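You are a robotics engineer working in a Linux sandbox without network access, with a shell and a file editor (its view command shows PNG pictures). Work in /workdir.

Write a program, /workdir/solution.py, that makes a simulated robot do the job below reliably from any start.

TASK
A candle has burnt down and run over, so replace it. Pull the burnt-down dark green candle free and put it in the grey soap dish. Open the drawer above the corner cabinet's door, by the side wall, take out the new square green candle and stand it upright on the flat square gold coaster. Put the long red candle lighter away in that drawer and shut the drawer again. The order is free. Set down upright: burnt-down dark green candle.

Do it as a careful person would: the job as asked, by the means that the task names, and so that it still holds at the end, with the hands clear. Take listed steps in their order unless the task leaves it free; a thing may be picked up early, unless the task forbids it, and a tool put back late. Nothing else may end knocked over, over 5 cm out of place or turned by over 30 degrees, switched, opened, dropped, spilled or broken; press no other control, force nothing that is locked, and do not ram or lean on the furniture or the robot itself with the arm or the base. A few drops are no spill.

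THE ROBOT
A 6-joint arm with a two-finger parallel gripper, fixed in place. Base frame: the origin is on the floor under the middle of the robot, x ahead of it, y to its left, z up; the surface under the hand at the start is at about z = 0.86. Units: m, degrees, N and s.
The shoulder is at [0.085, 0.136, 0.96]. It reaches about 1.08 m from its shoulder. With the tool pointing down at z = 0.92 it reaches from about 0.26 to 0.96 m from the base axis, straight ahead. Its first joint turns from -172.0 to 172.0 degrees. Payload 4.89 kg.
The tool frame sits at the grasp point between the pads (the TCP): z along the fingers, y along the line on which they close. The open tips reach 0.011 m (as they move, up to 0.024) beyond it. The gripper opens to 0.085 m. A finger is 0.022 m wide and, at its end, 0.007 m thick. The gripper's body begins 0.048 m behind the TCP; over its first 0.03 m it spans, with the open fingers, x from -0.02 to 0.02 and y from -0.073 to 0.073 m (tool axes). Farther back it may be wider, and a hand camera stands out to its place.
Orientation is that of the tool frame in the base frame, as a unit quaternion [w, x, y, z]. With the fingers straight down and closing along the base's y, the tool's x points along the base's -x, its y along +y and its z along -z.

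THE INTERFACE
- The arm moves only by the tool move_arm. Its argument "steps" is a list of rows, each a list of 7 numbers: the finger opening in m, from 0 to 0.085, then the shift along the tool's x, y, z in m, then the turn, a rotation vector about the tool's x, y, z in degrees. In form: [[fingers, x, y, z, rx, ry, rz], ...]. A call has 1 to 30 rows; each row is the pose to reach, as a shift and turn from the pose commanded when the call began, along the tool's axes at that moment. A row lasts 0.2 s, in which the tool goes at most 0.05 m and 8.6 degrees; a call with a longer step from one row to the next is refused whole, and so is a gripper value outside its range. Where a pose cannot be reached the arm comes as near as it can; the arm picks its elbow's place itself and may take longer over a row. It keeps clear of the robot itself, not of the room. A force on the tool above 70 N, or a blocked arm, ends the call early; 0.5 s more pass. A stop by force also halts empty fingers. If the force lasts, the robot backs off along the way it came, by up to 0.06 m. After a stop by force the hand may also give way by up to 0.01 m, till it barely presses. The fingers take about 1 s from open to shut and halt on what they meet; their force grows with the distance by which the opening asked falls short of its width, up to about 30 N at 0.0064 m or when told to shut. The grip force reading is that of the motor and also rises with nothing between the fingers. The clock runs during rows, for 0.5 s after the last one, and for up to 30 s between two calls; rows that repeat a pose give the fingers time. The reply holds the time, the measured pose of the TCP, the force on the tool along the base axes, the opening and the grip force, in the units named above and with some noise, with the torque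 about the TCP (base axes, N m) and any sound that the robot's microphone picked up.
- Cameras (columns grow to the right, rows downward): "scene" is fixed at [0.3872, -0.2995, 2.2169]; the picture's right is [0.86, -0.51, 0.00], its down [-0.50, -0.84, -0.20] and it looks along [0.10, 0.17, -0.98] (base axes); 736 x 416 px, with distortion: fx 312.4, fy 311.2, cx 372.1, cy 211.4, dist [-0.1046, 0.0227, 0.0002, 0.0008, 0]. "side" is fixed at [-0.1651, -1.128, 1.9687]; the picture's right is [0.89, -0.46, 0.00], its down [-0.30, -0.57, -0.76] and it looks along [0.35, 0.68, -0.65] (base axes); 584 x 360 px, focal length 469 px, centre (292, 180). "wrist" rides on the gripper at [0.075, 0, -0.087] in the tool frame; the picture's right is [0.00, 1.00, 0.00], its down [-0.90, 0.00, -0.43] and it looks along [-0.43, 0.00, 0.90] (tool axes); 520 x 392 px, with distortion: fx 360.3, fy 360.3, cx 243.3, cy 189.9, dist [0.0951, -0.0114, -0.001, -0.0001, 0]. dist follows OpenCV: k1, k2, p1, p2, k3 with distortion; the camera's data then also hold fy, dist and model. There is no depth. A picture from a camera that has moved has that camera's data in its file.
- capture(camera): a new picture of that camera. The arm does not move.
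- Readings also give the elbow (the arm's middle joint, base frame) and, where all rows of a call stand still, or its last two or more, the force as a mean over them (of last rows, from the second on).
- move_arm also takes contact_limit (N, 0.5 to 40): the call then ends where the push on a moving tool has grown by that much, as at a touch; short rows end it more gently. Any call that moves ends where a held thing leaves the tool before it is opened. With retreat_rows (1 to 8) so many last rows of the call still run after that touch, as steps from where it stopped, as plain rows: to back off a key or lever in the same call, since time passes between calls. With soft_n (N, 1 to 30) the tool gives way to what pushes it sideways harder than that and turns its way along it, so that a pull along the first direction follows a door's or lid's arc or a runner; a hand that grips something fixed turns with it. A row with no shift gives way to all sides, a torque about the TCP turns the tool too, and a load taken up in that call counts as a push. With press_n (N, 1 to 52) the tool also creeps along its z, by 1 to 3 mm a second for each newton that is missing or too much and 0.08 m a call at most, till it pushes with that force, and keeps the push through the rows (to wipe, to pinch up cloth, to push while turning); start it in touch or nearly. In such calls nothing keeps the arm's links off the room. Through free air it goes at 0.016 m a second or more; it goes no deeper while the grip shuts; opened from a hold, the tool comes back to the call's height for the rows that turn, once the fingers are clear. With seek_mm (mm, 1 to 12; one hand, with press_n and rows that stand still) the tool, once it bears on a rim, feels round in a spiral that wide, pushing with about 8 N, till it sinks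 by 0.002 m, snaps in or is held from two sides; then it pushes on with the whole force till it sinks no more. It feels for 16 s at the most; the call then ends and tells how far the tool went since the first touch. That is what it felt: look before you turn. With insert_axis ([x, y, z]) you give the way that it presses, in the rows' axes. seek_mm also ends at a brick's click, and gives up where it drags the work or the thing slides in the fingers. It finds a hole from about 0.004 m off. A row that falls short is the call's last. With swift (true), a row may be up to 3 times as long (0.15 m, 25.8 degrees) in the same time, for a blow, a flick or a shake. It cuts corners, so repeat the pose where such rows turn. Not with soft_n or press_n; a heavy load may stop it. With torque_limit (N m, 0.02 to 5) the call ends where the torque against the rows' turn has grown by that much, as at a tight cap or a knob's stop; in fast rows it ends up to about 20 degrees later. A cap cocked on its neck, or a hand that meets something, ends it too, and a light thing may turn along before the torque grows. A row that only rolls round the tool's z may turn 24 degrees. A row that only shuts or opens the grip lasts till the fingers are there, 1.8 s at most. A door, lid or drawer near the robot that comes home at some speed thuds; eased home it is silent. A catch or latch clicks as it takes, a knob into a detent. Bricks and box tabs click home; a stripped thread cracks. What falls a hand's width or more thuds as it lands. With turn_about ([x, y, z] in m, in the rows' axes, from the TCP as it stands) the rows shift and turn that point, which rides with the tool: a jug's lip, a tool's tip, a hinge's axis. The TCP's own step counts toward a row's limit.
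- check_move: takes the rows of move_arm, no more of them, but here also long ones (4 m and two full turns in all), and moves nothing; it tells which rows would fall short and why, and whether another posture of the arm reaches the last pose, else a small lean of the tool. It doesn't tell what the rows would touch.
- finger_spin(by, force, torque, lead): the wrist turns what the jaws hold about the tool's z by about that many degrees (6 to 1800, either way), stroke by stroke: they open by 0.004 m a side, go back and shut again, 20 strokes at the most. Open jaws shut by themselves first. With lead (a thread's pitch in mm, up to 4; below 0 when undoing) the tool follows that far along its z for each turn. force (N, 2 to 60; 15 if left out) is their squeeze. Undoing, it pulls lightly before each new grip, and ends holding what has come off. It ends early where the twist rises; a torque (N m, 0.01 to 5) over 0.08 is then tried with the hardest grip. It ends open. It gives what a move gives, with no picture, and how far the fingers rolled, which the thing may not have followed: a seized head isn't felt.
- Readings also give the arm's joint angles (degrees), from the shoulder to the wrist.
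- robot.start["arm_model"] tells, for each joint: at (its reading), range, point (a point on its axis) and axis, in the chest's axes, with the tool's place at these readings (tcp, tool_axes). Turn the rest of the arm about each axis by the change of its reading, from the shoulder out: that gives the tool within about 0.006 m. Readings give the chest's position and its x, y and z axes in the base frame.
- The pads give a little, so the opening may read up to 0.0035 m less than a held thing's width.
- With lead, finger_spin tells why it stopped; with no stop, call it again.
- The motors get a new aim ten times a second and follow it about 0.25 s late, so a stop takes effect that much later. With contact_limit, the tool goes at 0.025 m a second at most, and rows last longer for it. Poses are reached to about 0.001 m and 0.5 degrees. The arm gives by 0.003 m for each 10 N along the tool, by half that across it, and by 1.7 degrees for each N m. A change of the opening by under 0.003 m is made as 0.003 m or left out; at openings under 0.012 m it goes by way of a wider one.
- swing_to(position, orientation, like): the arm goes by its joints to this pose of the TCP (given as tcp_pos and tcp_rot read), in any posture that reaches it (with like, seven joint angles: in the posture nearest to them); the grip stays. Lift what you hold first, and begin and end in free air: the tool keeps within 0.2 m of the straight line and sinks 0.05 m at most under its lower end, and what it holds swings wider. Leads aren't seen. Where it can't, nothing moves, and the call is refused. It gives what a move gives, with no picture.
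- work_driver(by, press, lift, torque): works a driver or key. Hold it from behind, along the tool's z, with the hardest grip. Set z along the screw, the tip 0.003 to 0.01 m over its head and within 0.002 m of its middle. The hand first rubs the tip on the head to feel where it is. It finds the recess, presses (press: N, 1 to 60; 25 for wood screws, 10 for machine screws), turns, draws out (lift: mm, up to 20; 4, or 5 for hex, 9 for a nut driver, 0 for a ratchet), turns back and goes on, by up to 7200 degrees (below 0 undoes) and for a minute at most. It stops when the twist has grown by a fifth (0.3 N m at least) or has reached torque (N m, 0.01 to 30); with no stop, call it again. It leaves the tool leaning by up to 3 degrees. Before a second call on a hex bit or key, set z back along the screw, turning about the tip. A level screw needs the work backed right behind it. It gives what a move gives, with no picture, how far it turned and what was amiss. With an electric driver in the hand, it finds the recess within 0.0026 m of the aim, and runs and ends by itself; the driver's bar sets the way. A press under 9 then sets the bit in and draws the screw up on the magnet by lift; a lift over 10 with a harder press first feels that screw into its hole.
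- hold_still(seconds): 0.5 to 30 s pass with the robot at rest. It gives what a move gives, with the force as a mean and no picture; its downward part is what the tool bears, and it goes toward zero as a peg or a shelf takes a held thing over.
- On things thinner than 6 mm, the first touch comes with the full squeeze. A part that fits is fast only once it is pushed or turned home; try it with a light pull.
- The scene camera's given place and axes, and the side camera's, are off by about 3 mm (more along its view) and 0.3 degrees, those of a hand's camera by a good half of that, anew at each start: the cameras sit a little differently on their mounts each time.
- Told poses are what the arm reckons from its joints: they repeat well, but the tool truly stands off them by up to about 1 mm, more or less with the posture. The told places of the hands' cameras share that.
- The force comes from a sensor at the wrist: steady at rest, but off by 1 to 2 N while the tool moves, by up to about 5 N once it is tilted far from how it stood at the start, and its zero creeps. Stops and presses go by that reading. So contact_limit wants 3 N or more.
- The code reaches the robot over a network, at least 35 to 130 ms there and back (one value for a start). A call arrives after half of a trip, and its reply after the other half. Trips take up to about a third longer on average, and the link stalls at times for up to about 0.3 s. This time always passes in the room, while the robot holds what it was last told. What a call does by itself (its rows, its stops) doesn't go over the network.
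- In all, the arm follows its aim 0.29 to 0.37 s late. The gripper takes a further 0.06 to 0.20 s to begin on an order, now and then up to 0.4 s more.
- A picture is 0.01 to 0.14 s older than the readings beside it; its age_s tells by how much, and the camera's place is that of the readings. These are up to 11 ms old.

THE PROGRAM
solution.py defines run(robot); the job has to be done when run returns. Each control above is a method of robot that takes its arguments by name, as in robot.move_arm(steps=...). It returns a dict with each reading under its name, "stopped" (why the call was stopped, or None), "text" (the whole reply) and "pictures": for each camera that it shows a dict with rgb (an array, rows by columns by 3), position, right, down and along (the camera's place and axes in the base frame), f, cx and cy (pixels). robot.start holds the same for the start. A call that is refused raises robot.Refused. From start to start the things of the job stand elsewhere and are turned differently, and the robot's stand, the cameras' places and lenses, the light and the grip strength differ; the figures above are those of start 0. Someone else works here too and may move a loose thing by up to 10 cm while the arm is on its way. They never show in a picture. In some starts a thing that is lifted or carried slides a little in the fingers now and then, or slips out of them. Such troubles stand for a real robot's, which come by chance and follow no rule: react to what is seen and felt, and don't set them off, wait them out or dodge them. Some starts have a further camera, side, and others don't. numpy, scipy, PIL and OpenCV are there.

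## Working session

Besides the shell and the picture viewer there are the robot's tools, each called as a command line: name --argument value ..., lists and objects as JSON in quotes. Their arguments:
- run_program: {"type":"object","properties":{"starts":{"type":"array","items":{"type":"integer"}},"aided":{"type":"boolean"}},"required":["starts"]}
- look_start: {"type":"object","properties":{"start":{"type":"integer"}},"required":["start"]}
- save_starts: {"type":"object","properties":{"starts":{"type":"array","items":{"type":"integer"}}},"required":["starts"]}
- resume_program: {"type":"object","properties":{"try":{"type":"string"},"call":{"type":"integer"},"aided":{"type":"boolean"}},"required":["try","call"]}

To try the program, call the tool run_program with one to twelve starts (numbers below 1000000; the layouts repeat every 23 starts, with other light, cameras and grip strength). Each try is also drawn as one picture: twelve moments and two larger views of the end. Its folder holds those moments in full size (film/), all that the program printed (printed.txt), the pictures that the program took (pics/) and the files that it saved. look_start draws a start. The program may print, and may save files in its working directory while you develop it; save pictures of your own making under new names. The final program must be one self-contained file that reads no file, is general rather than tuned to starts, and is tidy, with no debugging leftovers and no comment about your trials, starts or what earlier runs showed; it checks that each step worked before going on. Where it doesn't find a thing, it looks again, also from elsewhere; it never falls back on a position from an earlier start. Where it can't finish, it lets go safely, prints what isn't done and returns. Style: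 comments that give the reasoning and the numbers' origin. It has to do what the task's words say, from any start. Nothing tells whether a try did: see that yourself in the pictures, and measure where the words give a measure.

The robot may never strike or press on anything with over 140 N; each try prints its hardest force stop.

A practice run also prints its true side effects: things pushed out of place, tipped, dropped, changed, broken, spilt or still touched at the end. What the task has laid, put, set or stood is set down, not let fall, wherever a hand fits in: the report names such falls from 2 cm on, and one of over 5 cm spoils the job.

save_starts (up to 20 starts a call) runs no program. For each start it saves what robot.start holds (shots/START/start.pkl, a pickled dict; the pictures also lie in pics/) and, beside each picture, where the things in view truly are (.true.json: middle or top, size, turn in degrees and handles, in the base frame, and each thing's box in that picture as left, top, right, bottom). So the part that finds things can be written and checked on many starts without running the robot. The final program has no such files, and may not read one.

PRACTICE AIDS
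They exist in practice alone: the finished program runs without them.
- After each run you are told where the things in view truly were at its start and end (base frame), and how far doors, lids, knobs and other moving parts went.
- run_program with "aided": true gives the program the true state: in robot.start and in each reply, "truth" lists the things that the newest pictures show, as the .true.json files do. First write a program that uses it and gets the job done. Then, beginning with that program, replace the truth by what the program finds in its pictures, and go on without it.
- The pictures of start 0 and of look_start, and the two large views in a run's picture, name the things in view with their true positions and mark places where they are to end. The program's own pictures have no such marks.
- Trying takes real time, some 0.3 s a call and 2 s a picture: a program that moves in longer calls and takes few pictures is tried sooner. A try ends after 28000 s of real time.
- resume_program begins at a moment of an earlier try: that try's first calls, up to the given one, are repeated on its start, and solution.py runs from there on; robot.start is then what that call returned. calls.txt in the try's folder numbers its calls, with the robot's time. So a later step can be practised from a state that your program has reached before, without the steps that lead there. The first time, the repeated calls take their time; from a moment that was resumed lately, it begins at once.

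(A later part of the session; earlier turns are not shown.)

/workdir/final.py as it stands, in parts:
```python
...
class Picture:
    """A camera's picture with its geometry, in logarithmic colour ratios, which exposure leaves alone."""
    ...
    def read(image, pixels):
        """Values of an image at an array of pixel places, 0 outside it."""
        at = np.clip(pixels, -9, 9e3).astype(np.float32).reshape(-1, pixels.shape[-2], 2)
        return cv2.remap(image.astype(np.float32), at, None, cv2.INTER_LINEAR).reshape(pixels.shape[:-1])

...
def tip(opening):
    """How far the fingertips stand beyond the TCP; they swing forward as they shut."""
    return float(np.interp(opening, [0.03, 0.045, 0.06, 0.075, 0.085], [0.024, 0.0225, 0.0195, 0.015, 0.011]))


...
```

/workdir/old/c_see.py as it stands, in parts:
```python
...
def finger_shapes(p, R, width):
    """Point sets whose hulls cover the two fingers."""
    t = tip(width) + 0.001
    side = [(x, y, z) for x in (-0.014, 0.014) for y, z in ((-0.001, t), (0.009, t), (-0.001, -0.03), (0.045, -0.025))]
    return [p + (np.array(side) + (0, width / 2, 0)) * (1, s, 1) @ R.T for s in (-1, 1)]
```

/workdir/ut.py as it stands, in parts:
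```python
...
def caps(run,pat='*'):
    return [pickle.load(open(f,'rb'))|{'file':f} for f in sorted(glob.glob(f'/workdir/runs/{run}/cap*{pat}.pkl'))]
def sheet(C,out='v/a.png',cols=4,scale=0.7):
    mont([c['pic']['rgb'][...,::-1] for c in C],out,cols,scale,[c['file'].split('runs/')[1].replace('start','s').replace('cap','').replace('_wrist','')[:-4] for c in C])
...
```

```bash
cd /workdir && cat src/e_job.py src/z_dev.py src/x1.py
```

```text
CLEAR = 1.06  # the empty hand travels this high: its tips pass over the bottles, which reach 1.015
CARRY = 1.0  # carried at this height, a thing passes over all that lies on the counter's front half
PULL = 0.40  # drawn out this far, the drawer has room for the hand behind the things in it
ON_COASTER, IN_DISH = TOP + 0.002, TOP + 0.009  # heights at which a candle's foot comes to rest
TRIES = 5


class Job:
    """The steps of the job. Each raises Trouble unless its own check shows that it worked."""

    def __init__(self, robot):
        self.hand = Hand(robot)
        self.arm, self.room = self.hand.arm, None
        self.last = {}  # where each thing was last seen or held
        self.coaster = self.shut_at = None

    # Getting about

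    def go(self, p, R):
        """Up, across and down to a pose. The hand turns only over the free front of the counter, off the wall."""
        hand, room = self.hand, self.room
        wrist = self.arm.joints(p, R)[5]
        height = CARRY if hand.load else CLEAR
        if np.linalg.norm((p - hand.p)[:2]) < 0.08 and abs(wrist - hand.q[5]) < 30 and hand.p[2] > p[2] - 0.03:
            return hand.travel((p, R))

        def lane(point):
            u, v, _ = room.local(point)
            return room.at(min(u, 0.0), min(v, CROWDED - 0.06), height)

        hand.rise(min(height, CARRY))
        way = [(lane(hand.p), hand.R, hand.q[5]), (lane(p), R, wrist), (at_height(p, max(p[2], CARRY)), R, wrist)]
        hand.travel(*(self.arm.ease(*stop) for stop in way), (p, R))

    def view(self, point):
        """A wrist picture of a place, taken from the travelling height."""
        toward = azimuth(point - self.arm.foot)
        for lean in sorted(range(-40, 45, 5), key=abs):
            R = tool(toward, lean)
            p = aim(R, point, CLEAR, 20)
            if self.arm.solve(p, R) is not None:
                self.hand.opening = 0.085
                self.go(p, R)
                return self.hand.look()
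        raise Trouble("a place is out of sight")

    def choose(self, options, opening):
        """The best of (cost, p, R, ...) that the arm reaches: well clear of the furniture, with little to turn."""
        rated = []
        for option in options:
            cost, p, R = option[:3]
            q = self.arm.solve(p, R, elbow=12)
            if q is not None and self.arm.solve(p + 0.025 * UP, R, elbow=6) is not None:
                gap = self.room.clearance(hand_balls(p, R, opening)) if p[2] < TOP else 1
                if gap > 0:
                    rated.append((cost + 4000 * max(0.012 - gap, 0) + abs(q[5] - self.hand.q[5]) / 100, option))
        if not rated:
            raise Trouble("the hand cannot get at it")
        return min(rated, key=lambda r: r[0])[1][1:]

    # Finding things

    def park(self):
        """Off the counter, out of the scene camera's way, with the wrist camera facing the corner."""
        self.go(self.room.at(-0.05, -0.16, 1.1), tool(self.room.inward - 50))

    def survey(self):
        hand = self.hand
        scene = hand.look("scene")
        room = find_counter(scene) or find_counter(hand.look())
        if room is None:
            raise Trouble("the counter was not found")
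        wall = find_wall(scene, room)
        for along in (0.4, 0.5, 0.6):  # where the scene camera misses the wall, look for it along the edge
            if wall is None:
                hand.travel((room.at(along, -0.1, 1.1), tool(room.inward - 60, 15)))
                wall = find_wall(hand.look(), room)
        if wall is None:
            raise Trouble("the side wall was not found")
        self.room = Room(room.inward, room.at(wall - WALL, 0, 0))
        for along in (0, -0.05, 0.05):
            hand.travel((self.room.at(along, -0.15, 1.0), tool(room.inward)))
            picture = hand.look()
            room = refit_edge(picture, self.room) or self.room
            middle = find_handle(picture, room)
            if room is not self.room and middle is not None:
                self.room = Room(room.inward, room.at(middle, 0, 0))
                return
        raise Trouble("the drawer's handle was not found")

    def spot(self, thing, picture, point, reach):
        """The thing near a point, on the counter or in the drawer, whichever matches better."""
        room = self.room
        levels = [(TOP, room.on_counter)] + ([] if thing in (DISH, COASTER) else [(FLOOR, room.in_drawer)])
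        best = max((thing.search(picture, at_height(point, z), reach, ground) for z, ground in levels), key=lambda s: s.score)
        return thing.refine(picture, best) if best.score >= thing.least else None

    def hints(self, thing):
        """Places worth a look: where it was last, where the scene camera sees it, then all over in turn."""
        room = self.room
        if thing in self.last:
            yield self.last[thing]
        if thing is CANDLE:
            yield room.at(0, FRONT + 0.13 - room.pulled, FLOOR)
        self.park()
        scene = self.hand.look("scene")
        if thing is STUB:
            yield from dark_lumps(scene, room)[:3]
        elif (rough := thing.search(scene, room.at(-0.4, 0.2, TOP), 0.6, room.on_front)).score >= thing.least:
            yield rough.foot
        yield from (room.at(u, 0.18, TOP) for u in (-0.65, -0.45, -0.25, 0.0))
        yield from (room.at(u, -0.17, FLOOR) for u in (0.08, -0.08))

    def seek(self, thing):
        for place in self.hints(thing):
            seen = self.spot(thing, self.view(place), place, 0.16)
            if seen:
                self.last[thing] = seen.foot
                return seen
        raise Trouble(f"the {thing.name} was not found")

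    def look_again(self, thing, seen, reach=0.13):
        """A new sighting from where the hand is, and whether it shows the thing still in its place."""
        now = self.spot(thing, self.hand.look(), seen.foot, reach)
        if now is None:
            raise Trouble(f"the {thing.name} is no longer where it was")
        self.last[thing] = now.foot
        return now, np.linalg.norm(now.foot - seen.foot) < 0.012 and abs(wrap(now.yaw - seen.yaw, thing.period)) < 10

    # Taking and setting down

    def reach_for(self, thing, grasps, opening):
        """Brings the open fingers round a thing, with a look at each stage on the way down in case it is moved."""
        hand, seen = self.hand, self.seek(thing)
        stages = [0.13, 0.07]  # the lower one still keeps the fingertips over the tallest thing's top
        for _ in range(8):
            p, R, *grasp = self.choose(grasps(seen), opening)
            if not stages:
                break
            hand.opening = opening
            self.go(*self.arm.ease(p + stages[0] * UP, R, self.arm.joints(p, R)[5]))
            seen, stays = self.look_again(thing, seen)
            stages = stages[1:] if stays else [0.13, 0.07]
        else:
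            raise Trouble(f"the {thing.name} does not stay in one place")
        if not (hand.line(p + 0.025 * UP, R, contact_limit=8) and hand.line(p, R, contact_limit=8)):
            if hand.p[2] > p[2] + 0.005:
                raise Trouble(f"the fingers met something over the {thing.name}")
            hand.line(hand.p + 0.002 * UP)
        if not self.look_again(thing, seen, 0.05)[1]:
            raise Trouble(f"the {thing.name} is not between the fingers")
        return seen, grasp

    def close_on(self, thing, width):
        if abs(self.hand.grip(0) - width) > 0.007:
            raise Trouble(f"the fingers shut to {self.hand.width:.3f} m, not on the {thing.name}")

    def set_down(self, p, R):
        """Lowers the load till it bears, and lets go. It may have slid down in the fingers by up to 0.012 m."""
        hand = self.hand
        # Rows of 1.5 mm, since the arm stops 0.25 s late and stiffens by 3 N a millimetre.
        if hand.line(p + 0.016 * UP, R, contact_limit=6) and hand.line(p - 0.012 * UP, R, step=0.0015, contact_limit=4):
            raise Trouble("nothing bore it where it was to stand")
        if hand.p[2] > p[2] + 0.012:
            raise Trouble("it met something on the way down")
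        hand.release()

    # The steps

    def move_drawer(self, pulled):
        """Takes the bar between the fingers and slides the drawer along its runners."""
        hand, room = self.hand, self.room
        # Leaning 55 degrees keeps the fingers under the slab; turned by 20, the wrist keeps off the wall.
        R = tool(room.inward, 55, 90) @ turn((0, 1, 0), -20)
        bar = room.at(0, -room.pulled, BAR)
        hand.opening = 0.045
        self.go(room.at(-0.03, -room.pulled - 0.1, CARRY), tool(room.inward - 90, 10))
        hand.travel((bar - 0.09 * R[:, 2], R))
        hand.line(bar - 0.035 * R[:, 2], R)
        try:
            hand.line(bar, R, contact_limit=8)
            if not 0.006 < hand.grip(0) < 0.02:  # the bar reads 0.011
                raise Trouble("the fingers missed the drawer's handle")
            held, before = hand.p, room.pulled
            try:
                if pulled:
                    hand.line(held - (pulled - before) * room.v, step=0.02)
                else:  # the last of the way slowly, so that it comes home without a thud
                    hand.line(held + (before - 0.015) * room.v, step=0.02)
                    hand.line(held + (before + 0.006) * room.v, step=0.0015, contact_limit=12)
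            finally:
                room.pulled = before - (hand.p - held) @ room.v
            if hand.width < 0.006 or abs(room.pulled - pulled) > (0.02 if pulled else 0.003):
                raise Trouble("the drawer did not go all the way")
        finally:
            hand.grip(0.045)
            hand.line(hand.p - 0.08 * R[:, 2])

    def open_drawer(self):
        self.move_drawer(PULL)

    def shut_drawer(self):
        if self.room.pulled > 0.001:
            self.move_drawer(0)

    def stow_lighter(self):
        hand, room = self.hand, self.room

        def grasps(seen):  # across the middle of the red body, the fingertips 0.003 m over what it lies on
            for toward, lean in itertools.product((seen.yaw, seen.yaw + 180), (0, 10, -10, 20, -20)):
                yield abs(lean), seen.foot + (0.003 + tip(0.028) + abs(lean) * 1e-4) * UP, tool(toward, lean), lean

        if not hand.load:
            self.strip = free_strip(self.view(room.at(0, FRONT + 0.16 - room.pulled, FLOOR)), room)
            seen, (lean,) = self.reach_for(LIGHTER, grasps, 0.05)
            self.close_on(LIGHTER, 0.028)
            hand.load = Load(hand, seen.foot, LIGHTER.placed(seen.foot, seen.yaw), lean, 0)
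        # The nozzle ends 0.165 m from the body's middle, so in the drawer's middle it fits either way round.
        goal = room.at(0, self.strip, FLOOR)
        p, R = self.choose([(0, *hand.load.pose(goal, room.inward + way)) for way in (90, -90)], 0.04)
        self.go(p + 0.04 * UP, R)
        self.set_down(p, R)
        self.last[LIGHTER] = goal
        hand.rise(0.93)
        seen = self.spot(LIGHTER, hand.look(), goal, 0.1)
        if seen is None or np.linalg.norm(seen.foot - goal) > 0.04:
            raise Trouble("the lighter does not lie in the drawer as it was laid")

    def far_leans(self, faces, steepest=10):
        """Ways to hold a square thing with the camera on top, as (cost, azimuth, lean).

        The coaster is near the end of the arm's reach, so the fingers have to lean outward. The last joint
        stops 6 degrees short of this roll, so the jaws may have to meet the faces a little askew.
        """
        for face, skew, lean in itertools.product(faces, range(-12, 13, 2), range(steepest, 46, 2)):
            yield abs(skew) + 0.3 * lean, face + skew, lean

    def pull_stub(self):
        hand = self.hand

        def grasps(seen):
            # It narrows upward, so take it low, by the sides, toward the end where its two tall corners stand.
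            for cost, toward, lean in self.far_leans((seen.yaw + 90, seen.yaw - 90)):
                c, s = np.cos(np.radians(lean)), np.sin(np.radians(lean))
                p = seen.foot + (0.006 + tip(0.06) * c + 0.011 * s) * UP - (0.018 + 0.012 * s) * heading(seen.yaw + 90)
                yield cost + 10 * (abs(wrap(toward - seen.yaw - 90)) > 90), p, tool(toward, lean, 180), lean

        seen, (lean,) = self.reach_for(STUB, grasps, 0.08)
        self.coaster = self.coaster or seen
        before = hand.p
        self.close_on(STUB, 0.061)
        if np.linalg.norm(hand.force[:2]) > 6:  # stuck fast, it has drawn the hand over: give in by that much
            hand.line(hand.p + at_height(hand.p - before, 0))
            hand.grip(0)
        corners = [(x, y, z) for x in (-0.031, 0.031) for y, z in ((0.031, 0), (0.029, 0.038), (-0.031, 0), (-0.026, 0.064))]
        foot, held = at_height(seen.foot, ON_COASTER), hand.p
        hand.load = Load(hand, foot, foot + np.array(corners) @ turn(UP, seen.yaw).T, lean, 180)
        # The wax holds with up to 20 N, nearly all that the pads' friction gives: pull straight up, 2 mm a call.
        for _ in range(15):
            hand.line(hand.p + 0.002 * UP)
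            free = hand.p[2] > held[2] + 0.005 and hand.force[2] > -3
            if free or hand.width < hand.load.width - 0.002:
                break
        if free and hand.width > hand.load.width - 0.002:
            return
        if free:  # on its shoulders it would not stay in the fingers: stand it down for a better hold
            hand.line(held - 0.005 * UP, step=0.0015, contact_limit=4)
        hand.release()
        raise Trouble("the fingers slid up the burnt-down candle")

    def discard_stub(self):
        hand, room = self.hand, self.room
        if not hand.load:
            self.dish = self.seek(DISH)
            self.pull_stub()
        for _ in range(6):
            # The jaws open along the dish, where there is room for them.
            ways = [(abs(skew) + 30 * (side % 180 == 0), *hand.load.pose(at_height(self.dish.foot, IN_DISH), self.dish.yaw + side + skew))
                    for side in (90, -90, 0, 180) for skew in (0, 4, -4, 8, -8)]
            p, R = self.choose(ways, 0.07)
            self.go(*self.arm.ease(aim(R, self.dish.foot, p[2] + 0.12, 9), R, self.arm.joints(p, R)[5]))
            before = self.dish
            self.dish, stays = self.look_again(DISH, before)
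            if stays:
                p, R = self.choose([(cost, p + self.dish.foot - before.foot, turn(UP, wrap(self.dish.yaw - before.yaw, 180)) @ R)
                                    for cost, p, R in ways], 0.07)
                self.go(p + 0.04 * UP, R)
                # From here only the rim shows round the candle, but that tells whether the dish is still there.
                if DISH.search(hand.look(), self.dish.foot, 0.006, room.on_counter, 0.05).score >= DISH.least:
                    break
        else:
            raise Trouble("the soap dish does not stay in one place")
        self.set_down(p, R)
        self.last[STUB] = self.dish.foot
        hand.rise(CARRY)
        picture = hand.look()
        stub = STUB.find(picture, at_height(self.dish.foot, IN_DISH), 0.05)
        if stub is None:
            raise Trouble("the burnt-down candle does not stand where it was set")
        cv2.fillConvexPoly(picture.clear, picture.outline(stub.foot + block(0.06, 0.06, 0, 0.04) @ turn(UP, stub.yaw).T).astype(np.int32), 0)
        dish = DISH.search(picture, self.dish.foot, 0.1, room.on_counter, 0.2)
        if dish.score < DISH.least or np.any(abs(turn(UP, -dish.yaw) @ (stub.foot - dish.foot))[:2] > (0.03, 0.015)):
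            raise Trouble("the burnt-down candle is not in the soap dish")

    def stand_candle(self):
        hand = self.hand

        def over_coaster():
            """The way to hold a candle on the coaster, as (azimuth, lean), with its sides along the coaster's."""
            foot, outward = self.coaster.foot, azimuth(self.coaster.foot - self.arm.foot)
            face = outward + wrap(self.coaster.yaw - outward, 90)
            return self.choose([(cost, foot + 0.042 * UP, tool(toward, lean, 180), toward, lean)
                                for cost, toward, lean in self.far_leans([face])], 0.07)

        if not hand.load:
            self.last.setdefault(COASTER, self.coaster.foot)
            if CANDLE not in self.last:
                self.coaster = self.seek(COASTER)
                p, R, _, _ = over_coaster()
                self.go(*self.arm.ease(p + 0.1 * UP, R, self.arm.joints(p, R)[5]))
                self.coaster, _ = self.look_again(COASTER, self.coaster)
            lean = over_coaster()[3]

            def grasps(seen):  # just over its middle, leaning as it will on the coaster
                for toward in seen.yaw + np.arange(0, 360, 90):
                    for skew in (0, 6, -6):
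                        yield abs(skew), seen.foot + 0.04 * UP - 0.003 * heading(toward), tool(toward + skew, lean, 180)

            seen, _ = self.reach_for(CANDLE, grasps, 0.08)
            self.close_on(CANDLE, 0.06)
            hand.load = Load(hand, seen.foot, seen.foot + block(0.059, 0.059, -0.003, 0.07) @ turn(UP, seen.yaw).T, lean, 180)
        for _ in range(4):
            toward = over_coaster()[2]
            p, R = hand.load.pose(at_height(self.coaster.foot, ON_COASTER), toward)
            self.go(*self.arm.ease(aim(R, self.coaster.foot, p[2] + 0.08, 9), R, self.arm.joints(p, R)[5]))
            now, stays = self.look_again(COASTER, self.coaster)
            if stays:
                break
            self.coaster = now
        self.go(p + 0.025 * UP, R)
        self.set_down(p, R)
        self.last[CANDLE] = self.coaster.foot
        hand.rise(p[2] + 0.1)
        picture = hand.look()
        seen = CANDLE.find(picture, at_height(self.coaster.foot, ON_COASTER), 0.05)
        if seen is None or np.linalg.norm((seen.foot - self.coaster.foot)[:2]) > 0.006:
            raise Trouble("the new candle does not stand on the middle of the coaster")

    # Carrying on after trouble

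    def back_off(self, thing):
        """Comes up clear. Fingers that hold nothing known open first, so that they drag nothing along."""
        hand = self.hand
        if not hand.load and hand.opening == 0:
            if thing:
                self.last[thing] = at_height(hand.p, TOP if self.room.on_counter(hand.p) else FLOOR)
            if hand.width > 0.005:
                hand.release()
        hand.rise(CARRY)

    def attempt(self, step, thing=None):
        """Runs a step till it works. Returns None, or why it was given up."""
        for _ in range(TRIES):
            try:
                return step()
            except Trouble as trouble:
                reason = str(trouble)
                print("trying again:", reason)
            try:
                self.back_off(thing)
            except Trouble as trouble:
                print("while backing off:", trouble)
        return reason


def run(robot):
    job = Job(robot)
    for what, step, thing in (("find the drawer", job.survey, None), ("open the drawer", job.open_drawer, None),
                              ("put the lighter away", job.stow_lighter, LIGHTER),
                              ("put the burnt-down candle in the dish", job.discard_stub, STUB),
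                              ("stand the new candle on the coaster", job.stand_candle, CANDLE),
                              ("shut the drawer", job.shut_drawer, None), ("clear the hand away", job.park, None)):
        reason = job.attempt(step, thing)
        if reason:
            print(f"Not done: {what} ({reason}).")
            return


import pickle as _pk, sys as _sys
np.set_printoptions(precision=4,suppress=True,linewidth=200)
_n=[0]; _job=[None]
def NOTE(*a):
    with open('log.txt','a') as f: print(*a,file=f)
def _where():
    f=_sys._getframe(2); L=[]
    while f:
        if isinstance(f.f_locals.get('self'),Job) and f.f_code.co_name not in ('attempt','go') or f.f_code.co_name=='run': L.append(f.f_code.co_name)
        f=f.f_back
    return [l for l in L if l!='run'] or ['run']
_note=Hand.note
def _lognote(s,r):
    _note(s,r); s.time=r['time']; room=_job[0] and _job[0].room
    NOTE(' ',_where()[0],'t',r['time'],'uvz' if room else 'p',np.array(room.local(s.p)) if room else s.p,'q',s.q.round(),'F',r['wrist_force'],'w',r['gripper_width'],*[l for l in r['text'].split('\n') if l.split(':')[0] not in ('time','tcp_pos','tcp_rot','wrist_force','moment','gripper_width','gripper_force','joint angles','elbow','chest position','chest axes',"joints allow a turn about the tool's z of",'mean force')][:3] if r['time'] else '')
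Hand.note=_lognote
class _Spy:
    def __init__(s,robot): s.r=robot; s.start=robot.start; s.Refused=robot.Refused; s.move_arm=robot.move_arm
    def capture(s,camera):
        reply=s.r.capture(camera=camera); h=_job[0].hand; room=_job[0].room; _n[0]+=1; w=_where(); tag=w[-1]+'-'+w[0]
        NOTE('look',_n[0],camera,tag)
        _pk.dump(dict(pic=reply['pictures'][camera],truth=reply.get('truth'),tag=tag,camera=camera,p=h.p,R=h.R,width=h.width,time=h.time,body=h.load and h.load.body,room=room and (room.inward,room.origin,room.pulled)),open(f'cap{_n[0]:03d}_{camera}_{tag}.pkl','wb'))
        return reply
def _spy(cls,name):
    f=getattr(cls,name)
    def g(s,*a,**k):
        r=f(s,*a,**k); room=_job[0].room
        NOTE('   ',name,s.name,np.array(room.local(r.foot)),round(r.yaw-room.inward,1),round(r.score,2)); return r
    setattr(cls,name,g)
_spy(Thing,'search'); _spy(Streaks,'search'); _spy(Thing,'refine')
_init=Job.__init__
def _jinit(s,robot): _job[0]=None; _init(s,_Spy(robot)); _job[0]=s
Job.__init__=_jinit
_print=print
def print(*a,**k):
    if 'file' in k: return _print(*a,**k)
    NOTE('PRINT',*a); _print(_job[0].hand.time,*a)
def run(robot):
    robot.start.setdefault('arm_model',MODEL); np.set_printoptions(precision=2,suppress=True)
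    h=Hand(robot); h.opening=0.08; M=[0]; n0=h.note
    def note(r): n0(r); M[0]=np.array(r['moment'])
    h.note=note
    s=STUB.find(h.look(),at_height(h.p,TOP),0.06); f=heading(s.yaw+90)
    foot=s.foot.copy(); side=heading(s.yaw); B=np.array([side,f,UP])
    for name,axis in (('twist',UP),('twist-',-UP),('pitch',side),('pitch-',-side),('roll',f),('roll-',-f)):
        x,z,lean,skew=-0.01,0.004,14,4.7
        c,sn=np.cos(np.radians(lean)),np.sin(np.radians(lean)); R0=tool(s.yaw+90+skew,lean,180)
        p=foot+(z+tip(0.06)*c+0.011*sn)*UP+x*f
        h.line(p+0.012*UP,R0)
        ok=h.line(p,R0,step=0.002,contact_limit=4); p0=h.p.copy()
        w=h.grip(0); p1=h.p.copy(); h.line(h.p+0.008*UP,step=0.002); out=[]; piv=foot+0.008*UP
        for k in range(4):
            Q=turn(axis,1.0); h.line(piv+Q@(h.p-piv),Q@h.R)
            out.append(f'{(h.p[2]-p1[2])*1e3:.1f} F{(B@h.force).round()} M{B@(M[0]+np.cross(h.p-foot,h.force))} w{h.width*1e3:.1f}')
            if h.force[2]>-3: break
        print(name,*out,sep=' | ')
        if h.force[2]>-3 and h.width>0.06: print('free'); return
        h.grip(0.074)
```

View /workdir/start0/pics/000_side.png

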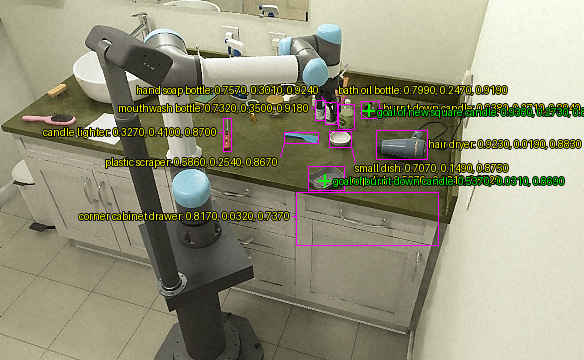

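```bash
cd /workdir && cat ut.py ev.py && ls runs | tail -20 && ls runs/023_start2 | head -80 && cat runs/023_start2/printed.txt
```

```text
import json,glob,pickle
exec(open('/workdir/base.py').read()); exec(open('/workdir/cam.py').read())
from mont import mont
def load(f):
    p=json.load(open(f.replace('.png','.json')))
    p={k:(np.array(v,float) if isinstance(v,list) else v) for k,v in p.items()}
    p['rgb']=cv2.imread(f)[...,::-1].copy(); return p
def tri(obs):
    A=np.zeros((3,3));b=np.zeros(3)
    for p,uv in obs:
        d=unit(rays(p,uv)); M=np.eye(3)-np.outer(d,d); A+=M; b+=M@p['position']
    return np.linalg.solve(A,b)
def caps(run,pat='*'):
    return [pickle.load(open(f,'rb'))|{'file':f} for f in sorted(glob.glob(f'/workdir/runs/{run}/cap*{pat}.pkl'))]
def sheet(C,out='v/a.png',cols=4,scale=0.7):
    mont([c['pic']['rgb'][...,::-1] for c in C],out,cols,scale,[c['file'].split('runs/')[1].replace('start','s').replace('cap','').replace('_wrist','')[:-4] for c in C])
UP=np.array([0,0,1.]); 
def heading(d): return np.array([np.cos(np.radians(d)),np.sin(np.radians(d)),0])
def tr(T,name):
    for t in T or []:
        if t['name']==name: return t
RUNS={int(r.split('start')[1]):r.split('/')[-1] for r in sorted(glob.glob('/workdir/runs/01[01]_*'))}
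def things(i):
    T={}
    for f in glob.glob(f'/workdir/shots/{i}/pics/*.true.json'):
        for t in json.load(open(f))['things']: T[t['name']]=t
    return T
def frame(i):
    t=things(i%23)['burnt-down candle']; az=t['yaw']+126
    o=np.array(t['centre'])+0.0834*heading(az-90)-0.5671*heading(az); o[2]=0
    return o,heading(az-90),heading(az)
exec(open("ut.py").read()); cv2.setNumThreads(1)
import runpy,time,sys
src=open('src/a_geom.py').read()+"\ndef tip(g): return float(np.interp(g,[0,0.03,0.045,0.06,0.075,0.085],[0.024,0.024,0.0225,0.0195,0.015,0.011]))\n"+open('src/c_see.py').read()+open('src/d_room.py').read()
G={}; exec(src,G); globals().update({k:v for k,v in G.items() if k not in ('Arm','tool','unit','__builtins__')})
def P(c): return Picture(c['pic'],finger_shapes(c['p'],c['R'],c['width']) if c['camera']=='wrist' else ())
def err(s,t,thing,off=0,z=None):
    d=(s.foot-np.array(t['centre'])-off*heading(t['yaw'])); return np.array([d@heading(t['yaw'])*1e3,d@heading(t['yaw']+90)*1e3,wrap(s.yaw-t['yaw'],thing.period),s.score])
def rep(n,X,ids=None):
    X=np.array(X); print(f'{n:22} n={len(X)} mean',X.mean(0).round(2),'sd',X.std(0).round(2),'maxabs',abs(X[:,:3]).max(0).round(1),'minscore',X[:,3].min().round(2), '' if ids is None else [ids[k] for k in abs(X[:,:3]).argmax(0)])
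012_start18
013_start18
014_start14
015_start17
016_start17
017_start11
017_start14
017_start15
017_start3
017_start30
017_start37
017_start6
017_start7
018_start19
022_start2
023_start2
024_start2
025_start2
026_start2
027_start2
calls.txt
cap001_scene_survey-survey.pkl
cap002_wrist_survey-survey.pkl
cap003_wrist_stow_lighter-view.pkl
cap004_scene_stow_lighter-hints.pkl
cap005_wrist_stow_lighter-view.pkl
cap006_wrist_stow_lighter-look_again.pkl
cap007_wrist_stow_lighter-look_again.pkl
cap008_wrist_stow_lighter-look_again.pkl
cap009_wrist_stow_lighter-stow_lighter.pkl
cap010_scene_discard_stub-hints.pkl
cap011_wrist_discard_stub-view.pkl
cap012_scene_discard_stub-hints.pkl
cap013_wrist_discard_stub-view.pkl
cap014_wrist_discard_stub-view.pkl
cap015_wrist_discard_stub-view.pkl
cap016_wrist_discard_stub-view.pkl
cap017_wrist_discard_stub-view.pkl
cap018_wrist_discard_stub-view.pkl
cap019_wrist_discard_stub-view.pkl
cap020_wrist_discard_stub-view.pkl
cap021_wrist_discard_stub-view.pkl
cap022_wrist_discard_stub-view.pkl
cap023_scene_discard_stub-hints.pkl
cap024_wrist_discard_stub-view.pkl
cap025_wrist_discard_stub-view.pkl
cap026_wrist_discard_stub-view.pkl
cap027_wrist_discard_stub-view.pkl
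cap028_wrist_discard_stub-view.pkl
cap029_wrist_discard_stub-view.pkl
cap030_wrist_discard_stub-view.pkl
cap031_wrist_discard_stub-view.pkl
cap032_wrist_discard_stub-view.pkl
cap033_wrist_discard_stub-view.pkl
cap034_scene_discard_stub-hints.pkl
cap035_wrist_discard_stub-view.pkl
cap036_wrist_discard_stub-look_again.pkl
cap037_wrist_discard_stub-look_again.pkl
cap038_wrist_discard_stub-look_again.pkl
cap039_wrist_discard_stub-view.pkl
cap040_wrist_discard_stub-view.pkl
cap041_scene_discard_stub-hints.pkl
cap042_wrist_discard_stub-view.pkl
cap043_wrist_discard_stub-view.pkl
cap044_wrist_discard_stub-view.pkl
cap045_wrist_discard_stub-view.pkl
cap046_wrist_discard_stub-view.pkl
cap047_wrist_discard_stub-view.pkl
cap048_wrist_discard_stub-view.pkl
cap049_wrist_discard_stub-view.pkl
cap050_wrist_discard_stub-view.pkl
cap051_wrist_discard_stub-view.pkl
cap052_wrist_discard_stub-view.pkl
cap053_scene_discard_stub-hints.pkl
cap054_wrist_discard_stub-view.pkl
cap055_wrist_discard_stub-view.pkl
cap056_wrist_discard_stub-view.pkl
cap057_wrist_discard_stub-view.pkl
cap058_wrist_discard_stub-view.pkl
cap059_wrist_discard_stub-view.pkl
cap060_wrist_discard_stub-view.pkl
cap061_wrist_discard_stub-view.pkl
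cap062_wrist_discard_stub-view.pkl
film
film.png
log.txt
pics
printed.txt
solution.py
113.1 trying again: the burnt-down candle was not found
154.5 trying again: the burnt-down candle was not found
196.1 trying again: the fingers slid up the burnt-down candle
249.1 trying again: the burnt-down candle was not found
297.9 trying again: the burnt-down candle was not found
297.9 Not done: put the burnt-down candle in the dish (the burnt-down candle was not found).
```

```bash
cd /workdir && python3 - <<'E'
s=open('ev.py').read()
s=s.replace("def P(c): return Picture(c['pic'],finger_shapes(c['p'],c['R'],c['width']) if c['camera']=='wrist' else ())",
'''def P(c):
    if c['camera']!='wrist': return Picture(c['pic'])
    end, half = tip(c['width']) + 0.001, c['width'] / 2
    finger = np.array([(x, half + y, z) for x in (-0.014, 0.014) for y, z in ((-0.001, end), (0.009, end), (-0.001, -0.03), (0.045, -0.025))])
    shapes = [finger, finger * (1, -1, 1)] + ([c['body']] if c.get('body') is not None else [])
    return Picture(c['pic'], [c['p'] + s @ c['R'].T for s in shapes])''')
open('ev.py','w').write(s)
exec(s)
C=caps('023_start2')
sheet([C[i-1] for i in (11,35,36,37,38,9)],cols=3,scale=1.0)
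E
grep -n "burnt" runs/023_start2/log.txt | head -30; sed -n 1,200p runs/023_start2/log.txt | cut -c1-170 | awk 'NR%2==0' | head -70
```

```text
63:    search burnt-down candle [-0.0822  0.567   0.86  ] 231.2 0.55
64:    search burnt-down candle [-0.095  0.574  0.719] -44.8 0.0
67:    search burnt-down candle [0.1404 0.3124 0.86  ] 165.2 0.25
68:    search burnt-down candle [0.225 0.389 0.719] -44.8 0.0
71:    search burnt-down candle [0.2359 0.4092 0.86  ] 147.2 0.13
72:    search burnt-down candle [0.21  0.559 0.719] -44.8 0.0
75:    search burnt-down candle [-0.6859  0.334   0.86  ] 261.2 0.07
76:    search burnt-down candle [-0.65   0.18   0.719] -44.8 0.0
79:    search burnt-down candle [-0.4653  0.0909  0.86  ] -38.8 0.07
80:    search burnt-down candle [-0.45   0.18   0.719] -44.8 0.0
83:    search burnt-down candle [-0.2     0.0402  0.86  ] 153.2 0.08
84:    search burnt-down candle [-0.25   0.18   0.719] -44.8 0.0
87:    search burnt-down candle [0.1299 0.2511 0.86  ] 285.2 0.08
88:    search burnt-down candle [0.    0.18  0.719] -44.8 0.0
91:    search burnt-down candle [ 0.08 -0.17  0.86] -44.8 0.0
92:    search burnt-down candle [-0.0065 -0.0925  0.719 ] 93.2 0.59
95:    search burnt-down candle [-0.08 -0.17  0.86] -44.8 0.0
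96:    search burnt-down candle [-0.0095 -0.0934  0.719 ] 93.2 0.48
97:PRINT trying again: the burnt-down candle was not found
106:    search burnt-down candle [-0.0822  0.567   0.86  ] 231.2 0.54
107:    search burnt-down candle [-0.095  0.574  0.719] -44.8 0.0
110:    search burnt-down candle [0.241  0.4035 0.86  ] -2.8 0.12
111:    search burnt-down candle [0.215 0.559 0.719] -44.8 0.0
114:    search burnt-down candle [0.1404 0.3039 0.86  ] 159.2 0.25
115:    search burnt-down candle [0.225 0.389 0.719] -44.8 0.0
118:    search burnt-down candle [-0.6774  0.3369  0.86  ] 285.2 0.09
119:    search burnt-down candle [-0.65   0.18   0.719] -44.8 0.0
122:    search burnt-down candle [-0.4851  0.0993  0.86  ] 141.2 0.06
123:    search burnt-down candle [-0.45   0.18   0.719] -44.8 0.0
126:    search burnt-down candle [-0.174   0.2792  0.86  ] 63.2 0.09
look 1 scene survey-survey
look 2 wrist survey-survey
  move_drawer t 11.6 uvz [-0.0303 -0.0701  0.8044] q [-62.  39. 124. 174.  34.   0.] F [1.3, -0.2, -0.3] w 0.0451
  move_drawer t 14.8 uvz [-0.0004 -0.0007  0.7559] q [-53.  51. 115. 189.  36.  14.] F [0.9, -0.2, -0.4] w 0.0451
  move_drawer t 21.1 uvz [ 0.0013 -0.3982  0.7555] q [-90.  46.  99. 115.  38. -49.] F [13.2, -7.7, -0.5] w 0.0111
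  move_drawer t 24.8 uvz [-0.0299 -0.4619  0.8002] q [-96.  42.  96. 102.  41. -57.] F [1.5, 0.4, -0.7] w 0.0447
  view t 30.9 uvz [-0.0808 -0.1793  1.0602] q [-52.   5.  97. 102.  90. -14.] F [-0.3, -0.1, -0.2] w 0.0848
  park t 33.4 uvz [-0.0499 -0.16    1.0993] q [-50.   9.  87.  95.  90. -45.] F [0.3, 0.2, 0.3] w 0.0848
    search lighter [-0.6055  0.17    0.86  ] -26.8 0.8
look 5 wrist stow_lighter-view
    search lighter [-0.6055  0.17    0.719 ] -44.8 0.0
  reach_for t 42.2 uvz [-0.5988  0.1624  1.0176] q [ 24. -11. 119. 107.  90.   5.] F [-0.2, 0.4, 0.1] w 0.05
    search lighter [-0.599   0.1625  0.86  ] -26.8 0.77
    refine lighter [-0.5986  0.1632  0.86  ] -26.6 0.77
look 7 wrist stow_lighter-look_again
    search lighter [-0.5986  0.1632  0.719 ] -44.8 0.0
  reach_for t 47.7 uvz [-0.5984  0.1638  0.912 ] q [ 24.  -4. 130. 126.  90.   6.] F [-0.1, -0.1, -0.3] w 0.05
look 8 wrist stow_lighter-look_again
    search lighter [-0.5985  0.1636  0.719 ] -44.8 0.0
  close_on t 51.9 uvz [-0.5988  0.1638  0.8873] q [ 24.  -1. 132. 131.  90.   5.] F [-0.1, -0.3, 0.4] w 0.0279
  stow_lighter t 58.8 uvz [-0.0004 -0.0928  0.7876] q [-43.  35. 101. 136.  90.   2.] F [-0.4, -0.1, -0.8] w 0.0279
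  set_down t 63.8 uvz [ 0.0006 -0.0916  0.7468] q [-43.  39. 101. 140.  90.   2.] F [0.3, 0.2, 0.4] w 0.0279 stopped in row 13: the force on the tool changed by as much a
  stow_lighter t 67.3 uvz [ 0.0003 -0.0918  0.9302] q [-43.  24.  94. 117.  90.   2.] F [0.5, -0.2, -0.1] w 0.038
    search lighter [-0.     -0.0923  0.86  ] -44.8 0.0
    refine lighter [ 0.0007 -0.0958  0.719 ] 89.7 0.79
  park t 71.9 uvz [-0.0488 -0.1597  1.0997] q [-50.   9.  87.  95.  90. -45.] F [0.1, 0.2, -0.6] w 0.038
    search soap dish [-0.1255  0.0899  0.86  ] -8.8 0.84
look 11 wrist discard_stub-view
    refine soap dish [-0.1208  0.0769  0.86  ] -9.6 0.97
look 12 scene discard_stub-hints
look 13 wrist discard_stub-view
    search burnt-down candle [-0.095  0.574  0.719] -44.8 0.0
look 14 wrist discard_stub-view
    search burnt-down candle [0.225 0.389 0.719] -44.8 0.0
look 15 wrist discard_stub-view
    search burnt-down candle [0.21  0.559 0.719] -44.8 0.0
look 16 wrist discard_stub-view
    search burnt-down candle [-0.65   0.18   0.719] -44.8 0.0
look 17 wrist discard_stub-view
    search burnt-down candle [-0.45   0.18   0.719] -44.8 0.0
look 18 wrist discard_stub-view
    search burnt-down candle [-0.25   0.18   0.719] -44.8 0.0
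look 19 wrist discard_stub-view
    search burnt-down candle [0.    0.18  0.719] -44.8 0.0
look 20 wrist discard_stub-view
    search burnt-down candle [-0.0065 -0.0925  0.719 ] 93.2 0.59
look 21 wrist discard_stub-view
    search burnt-down candle [-0.0095 -0.0934  0.719 ] 93.2 0.48
  view t 115.8 uvz [-0.1463  0.0614  1.0595] q [-25.   8.  93. 101.  90. -14.] F [0.3, -0.2, -0.4] w 0.0848
    search soap dish [-0.1208  0.0769  0.86  ] -8.8 0.97
  park t 119.0 uvz [-0.0504 -0.1611  1.0992] q [-50.   9.  87.  96.  90. -44.] F [0.5, 0.2, -1.2] w 0.0848
  view t 125.2 uvz [-0.1465  0.4968  1.0614] q [  3.  49.  37. 100.  87.  -9.] F [0.0, 0.1, -0.4] w 0.0848
    search burnt-down candle [-0.0822  0.567   0.86  ] 231.2 0.54
  view t 129.6 uvz [0.0895 0.437  1.059 ] q [-10.  62.  19. 111.  86.  -8.] F [0.3, 0.1, -0.7] w 0.0848
    search burnt-down candle [0.241  0.4035 0.86  ] -2.8 0.12
  view t 133.6 uvz [0.1336 0.32   1.0608] q [-17.  60.  18.  97.  87.  -9.] F [0.3, 0.0, -0.6] w 0.0848
    search burnt-down candle [0.1404 0.3039 0.86  ] 159.2 0.25
  view t 140.0 uvz [-0.6471  0.1538  1.0579] q [ 30. -14. 115. 101.  90. -19.] F [0.3, 0.4, 0.0] w 0.0848
    search burnt-down candle [-0.6774  0.3369  0.86  ] 285.2 0.09
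  view t 143.2 uvz [-0.4613  0.1527  1.0595] q [  6. -10. 112. 101.  90. -18.] F [0.2, 0.4, -0.2] w 0.0848
    search burnt-down candle [-0.4851  0.0993  0.86  ] 141.2 0.06
  view t 145.6 uvz [-0.2691  0.1583  1.0601] q [-10.   4.  98. 102.  90. -15.] F [-0.4, 0.0, -0.3] w 0.0848
    search burnt-down candle [-0.174   0.2792  0.86  ] 63.2 0.09
  view t 148.3 uvz [-0.0246  0.1633  1.0604] q [-21.  30.  64.  94.  90. -11.] F [-0.1, 0.7, -0.5] w 0.0848
    search burnt-down candle [0.1242 0.2511 0.86  ] 297.2 0.1
  view t 151.5 uvz [-0.0011 -0.1794  1.0602] q [-51.  16.  84. 100.  90. -12.] F [0.0, 0.4, 0.1] w 0.0848
    search burnt-down candle [ 0.08 -0.17  0.86] -44.8 0.0
  view t 154.5 uvz [-0.1599 -0.1828  1.0603] q [-54.  -6. 108. 102.  90. -17.] F [0.3, 0.6, -0.6] w 0.0848
    search burnt-down candle [-0.08 -0.17  0.86] -44.8 0.0
PRINT trying again: the burnt-down candle was not found
```

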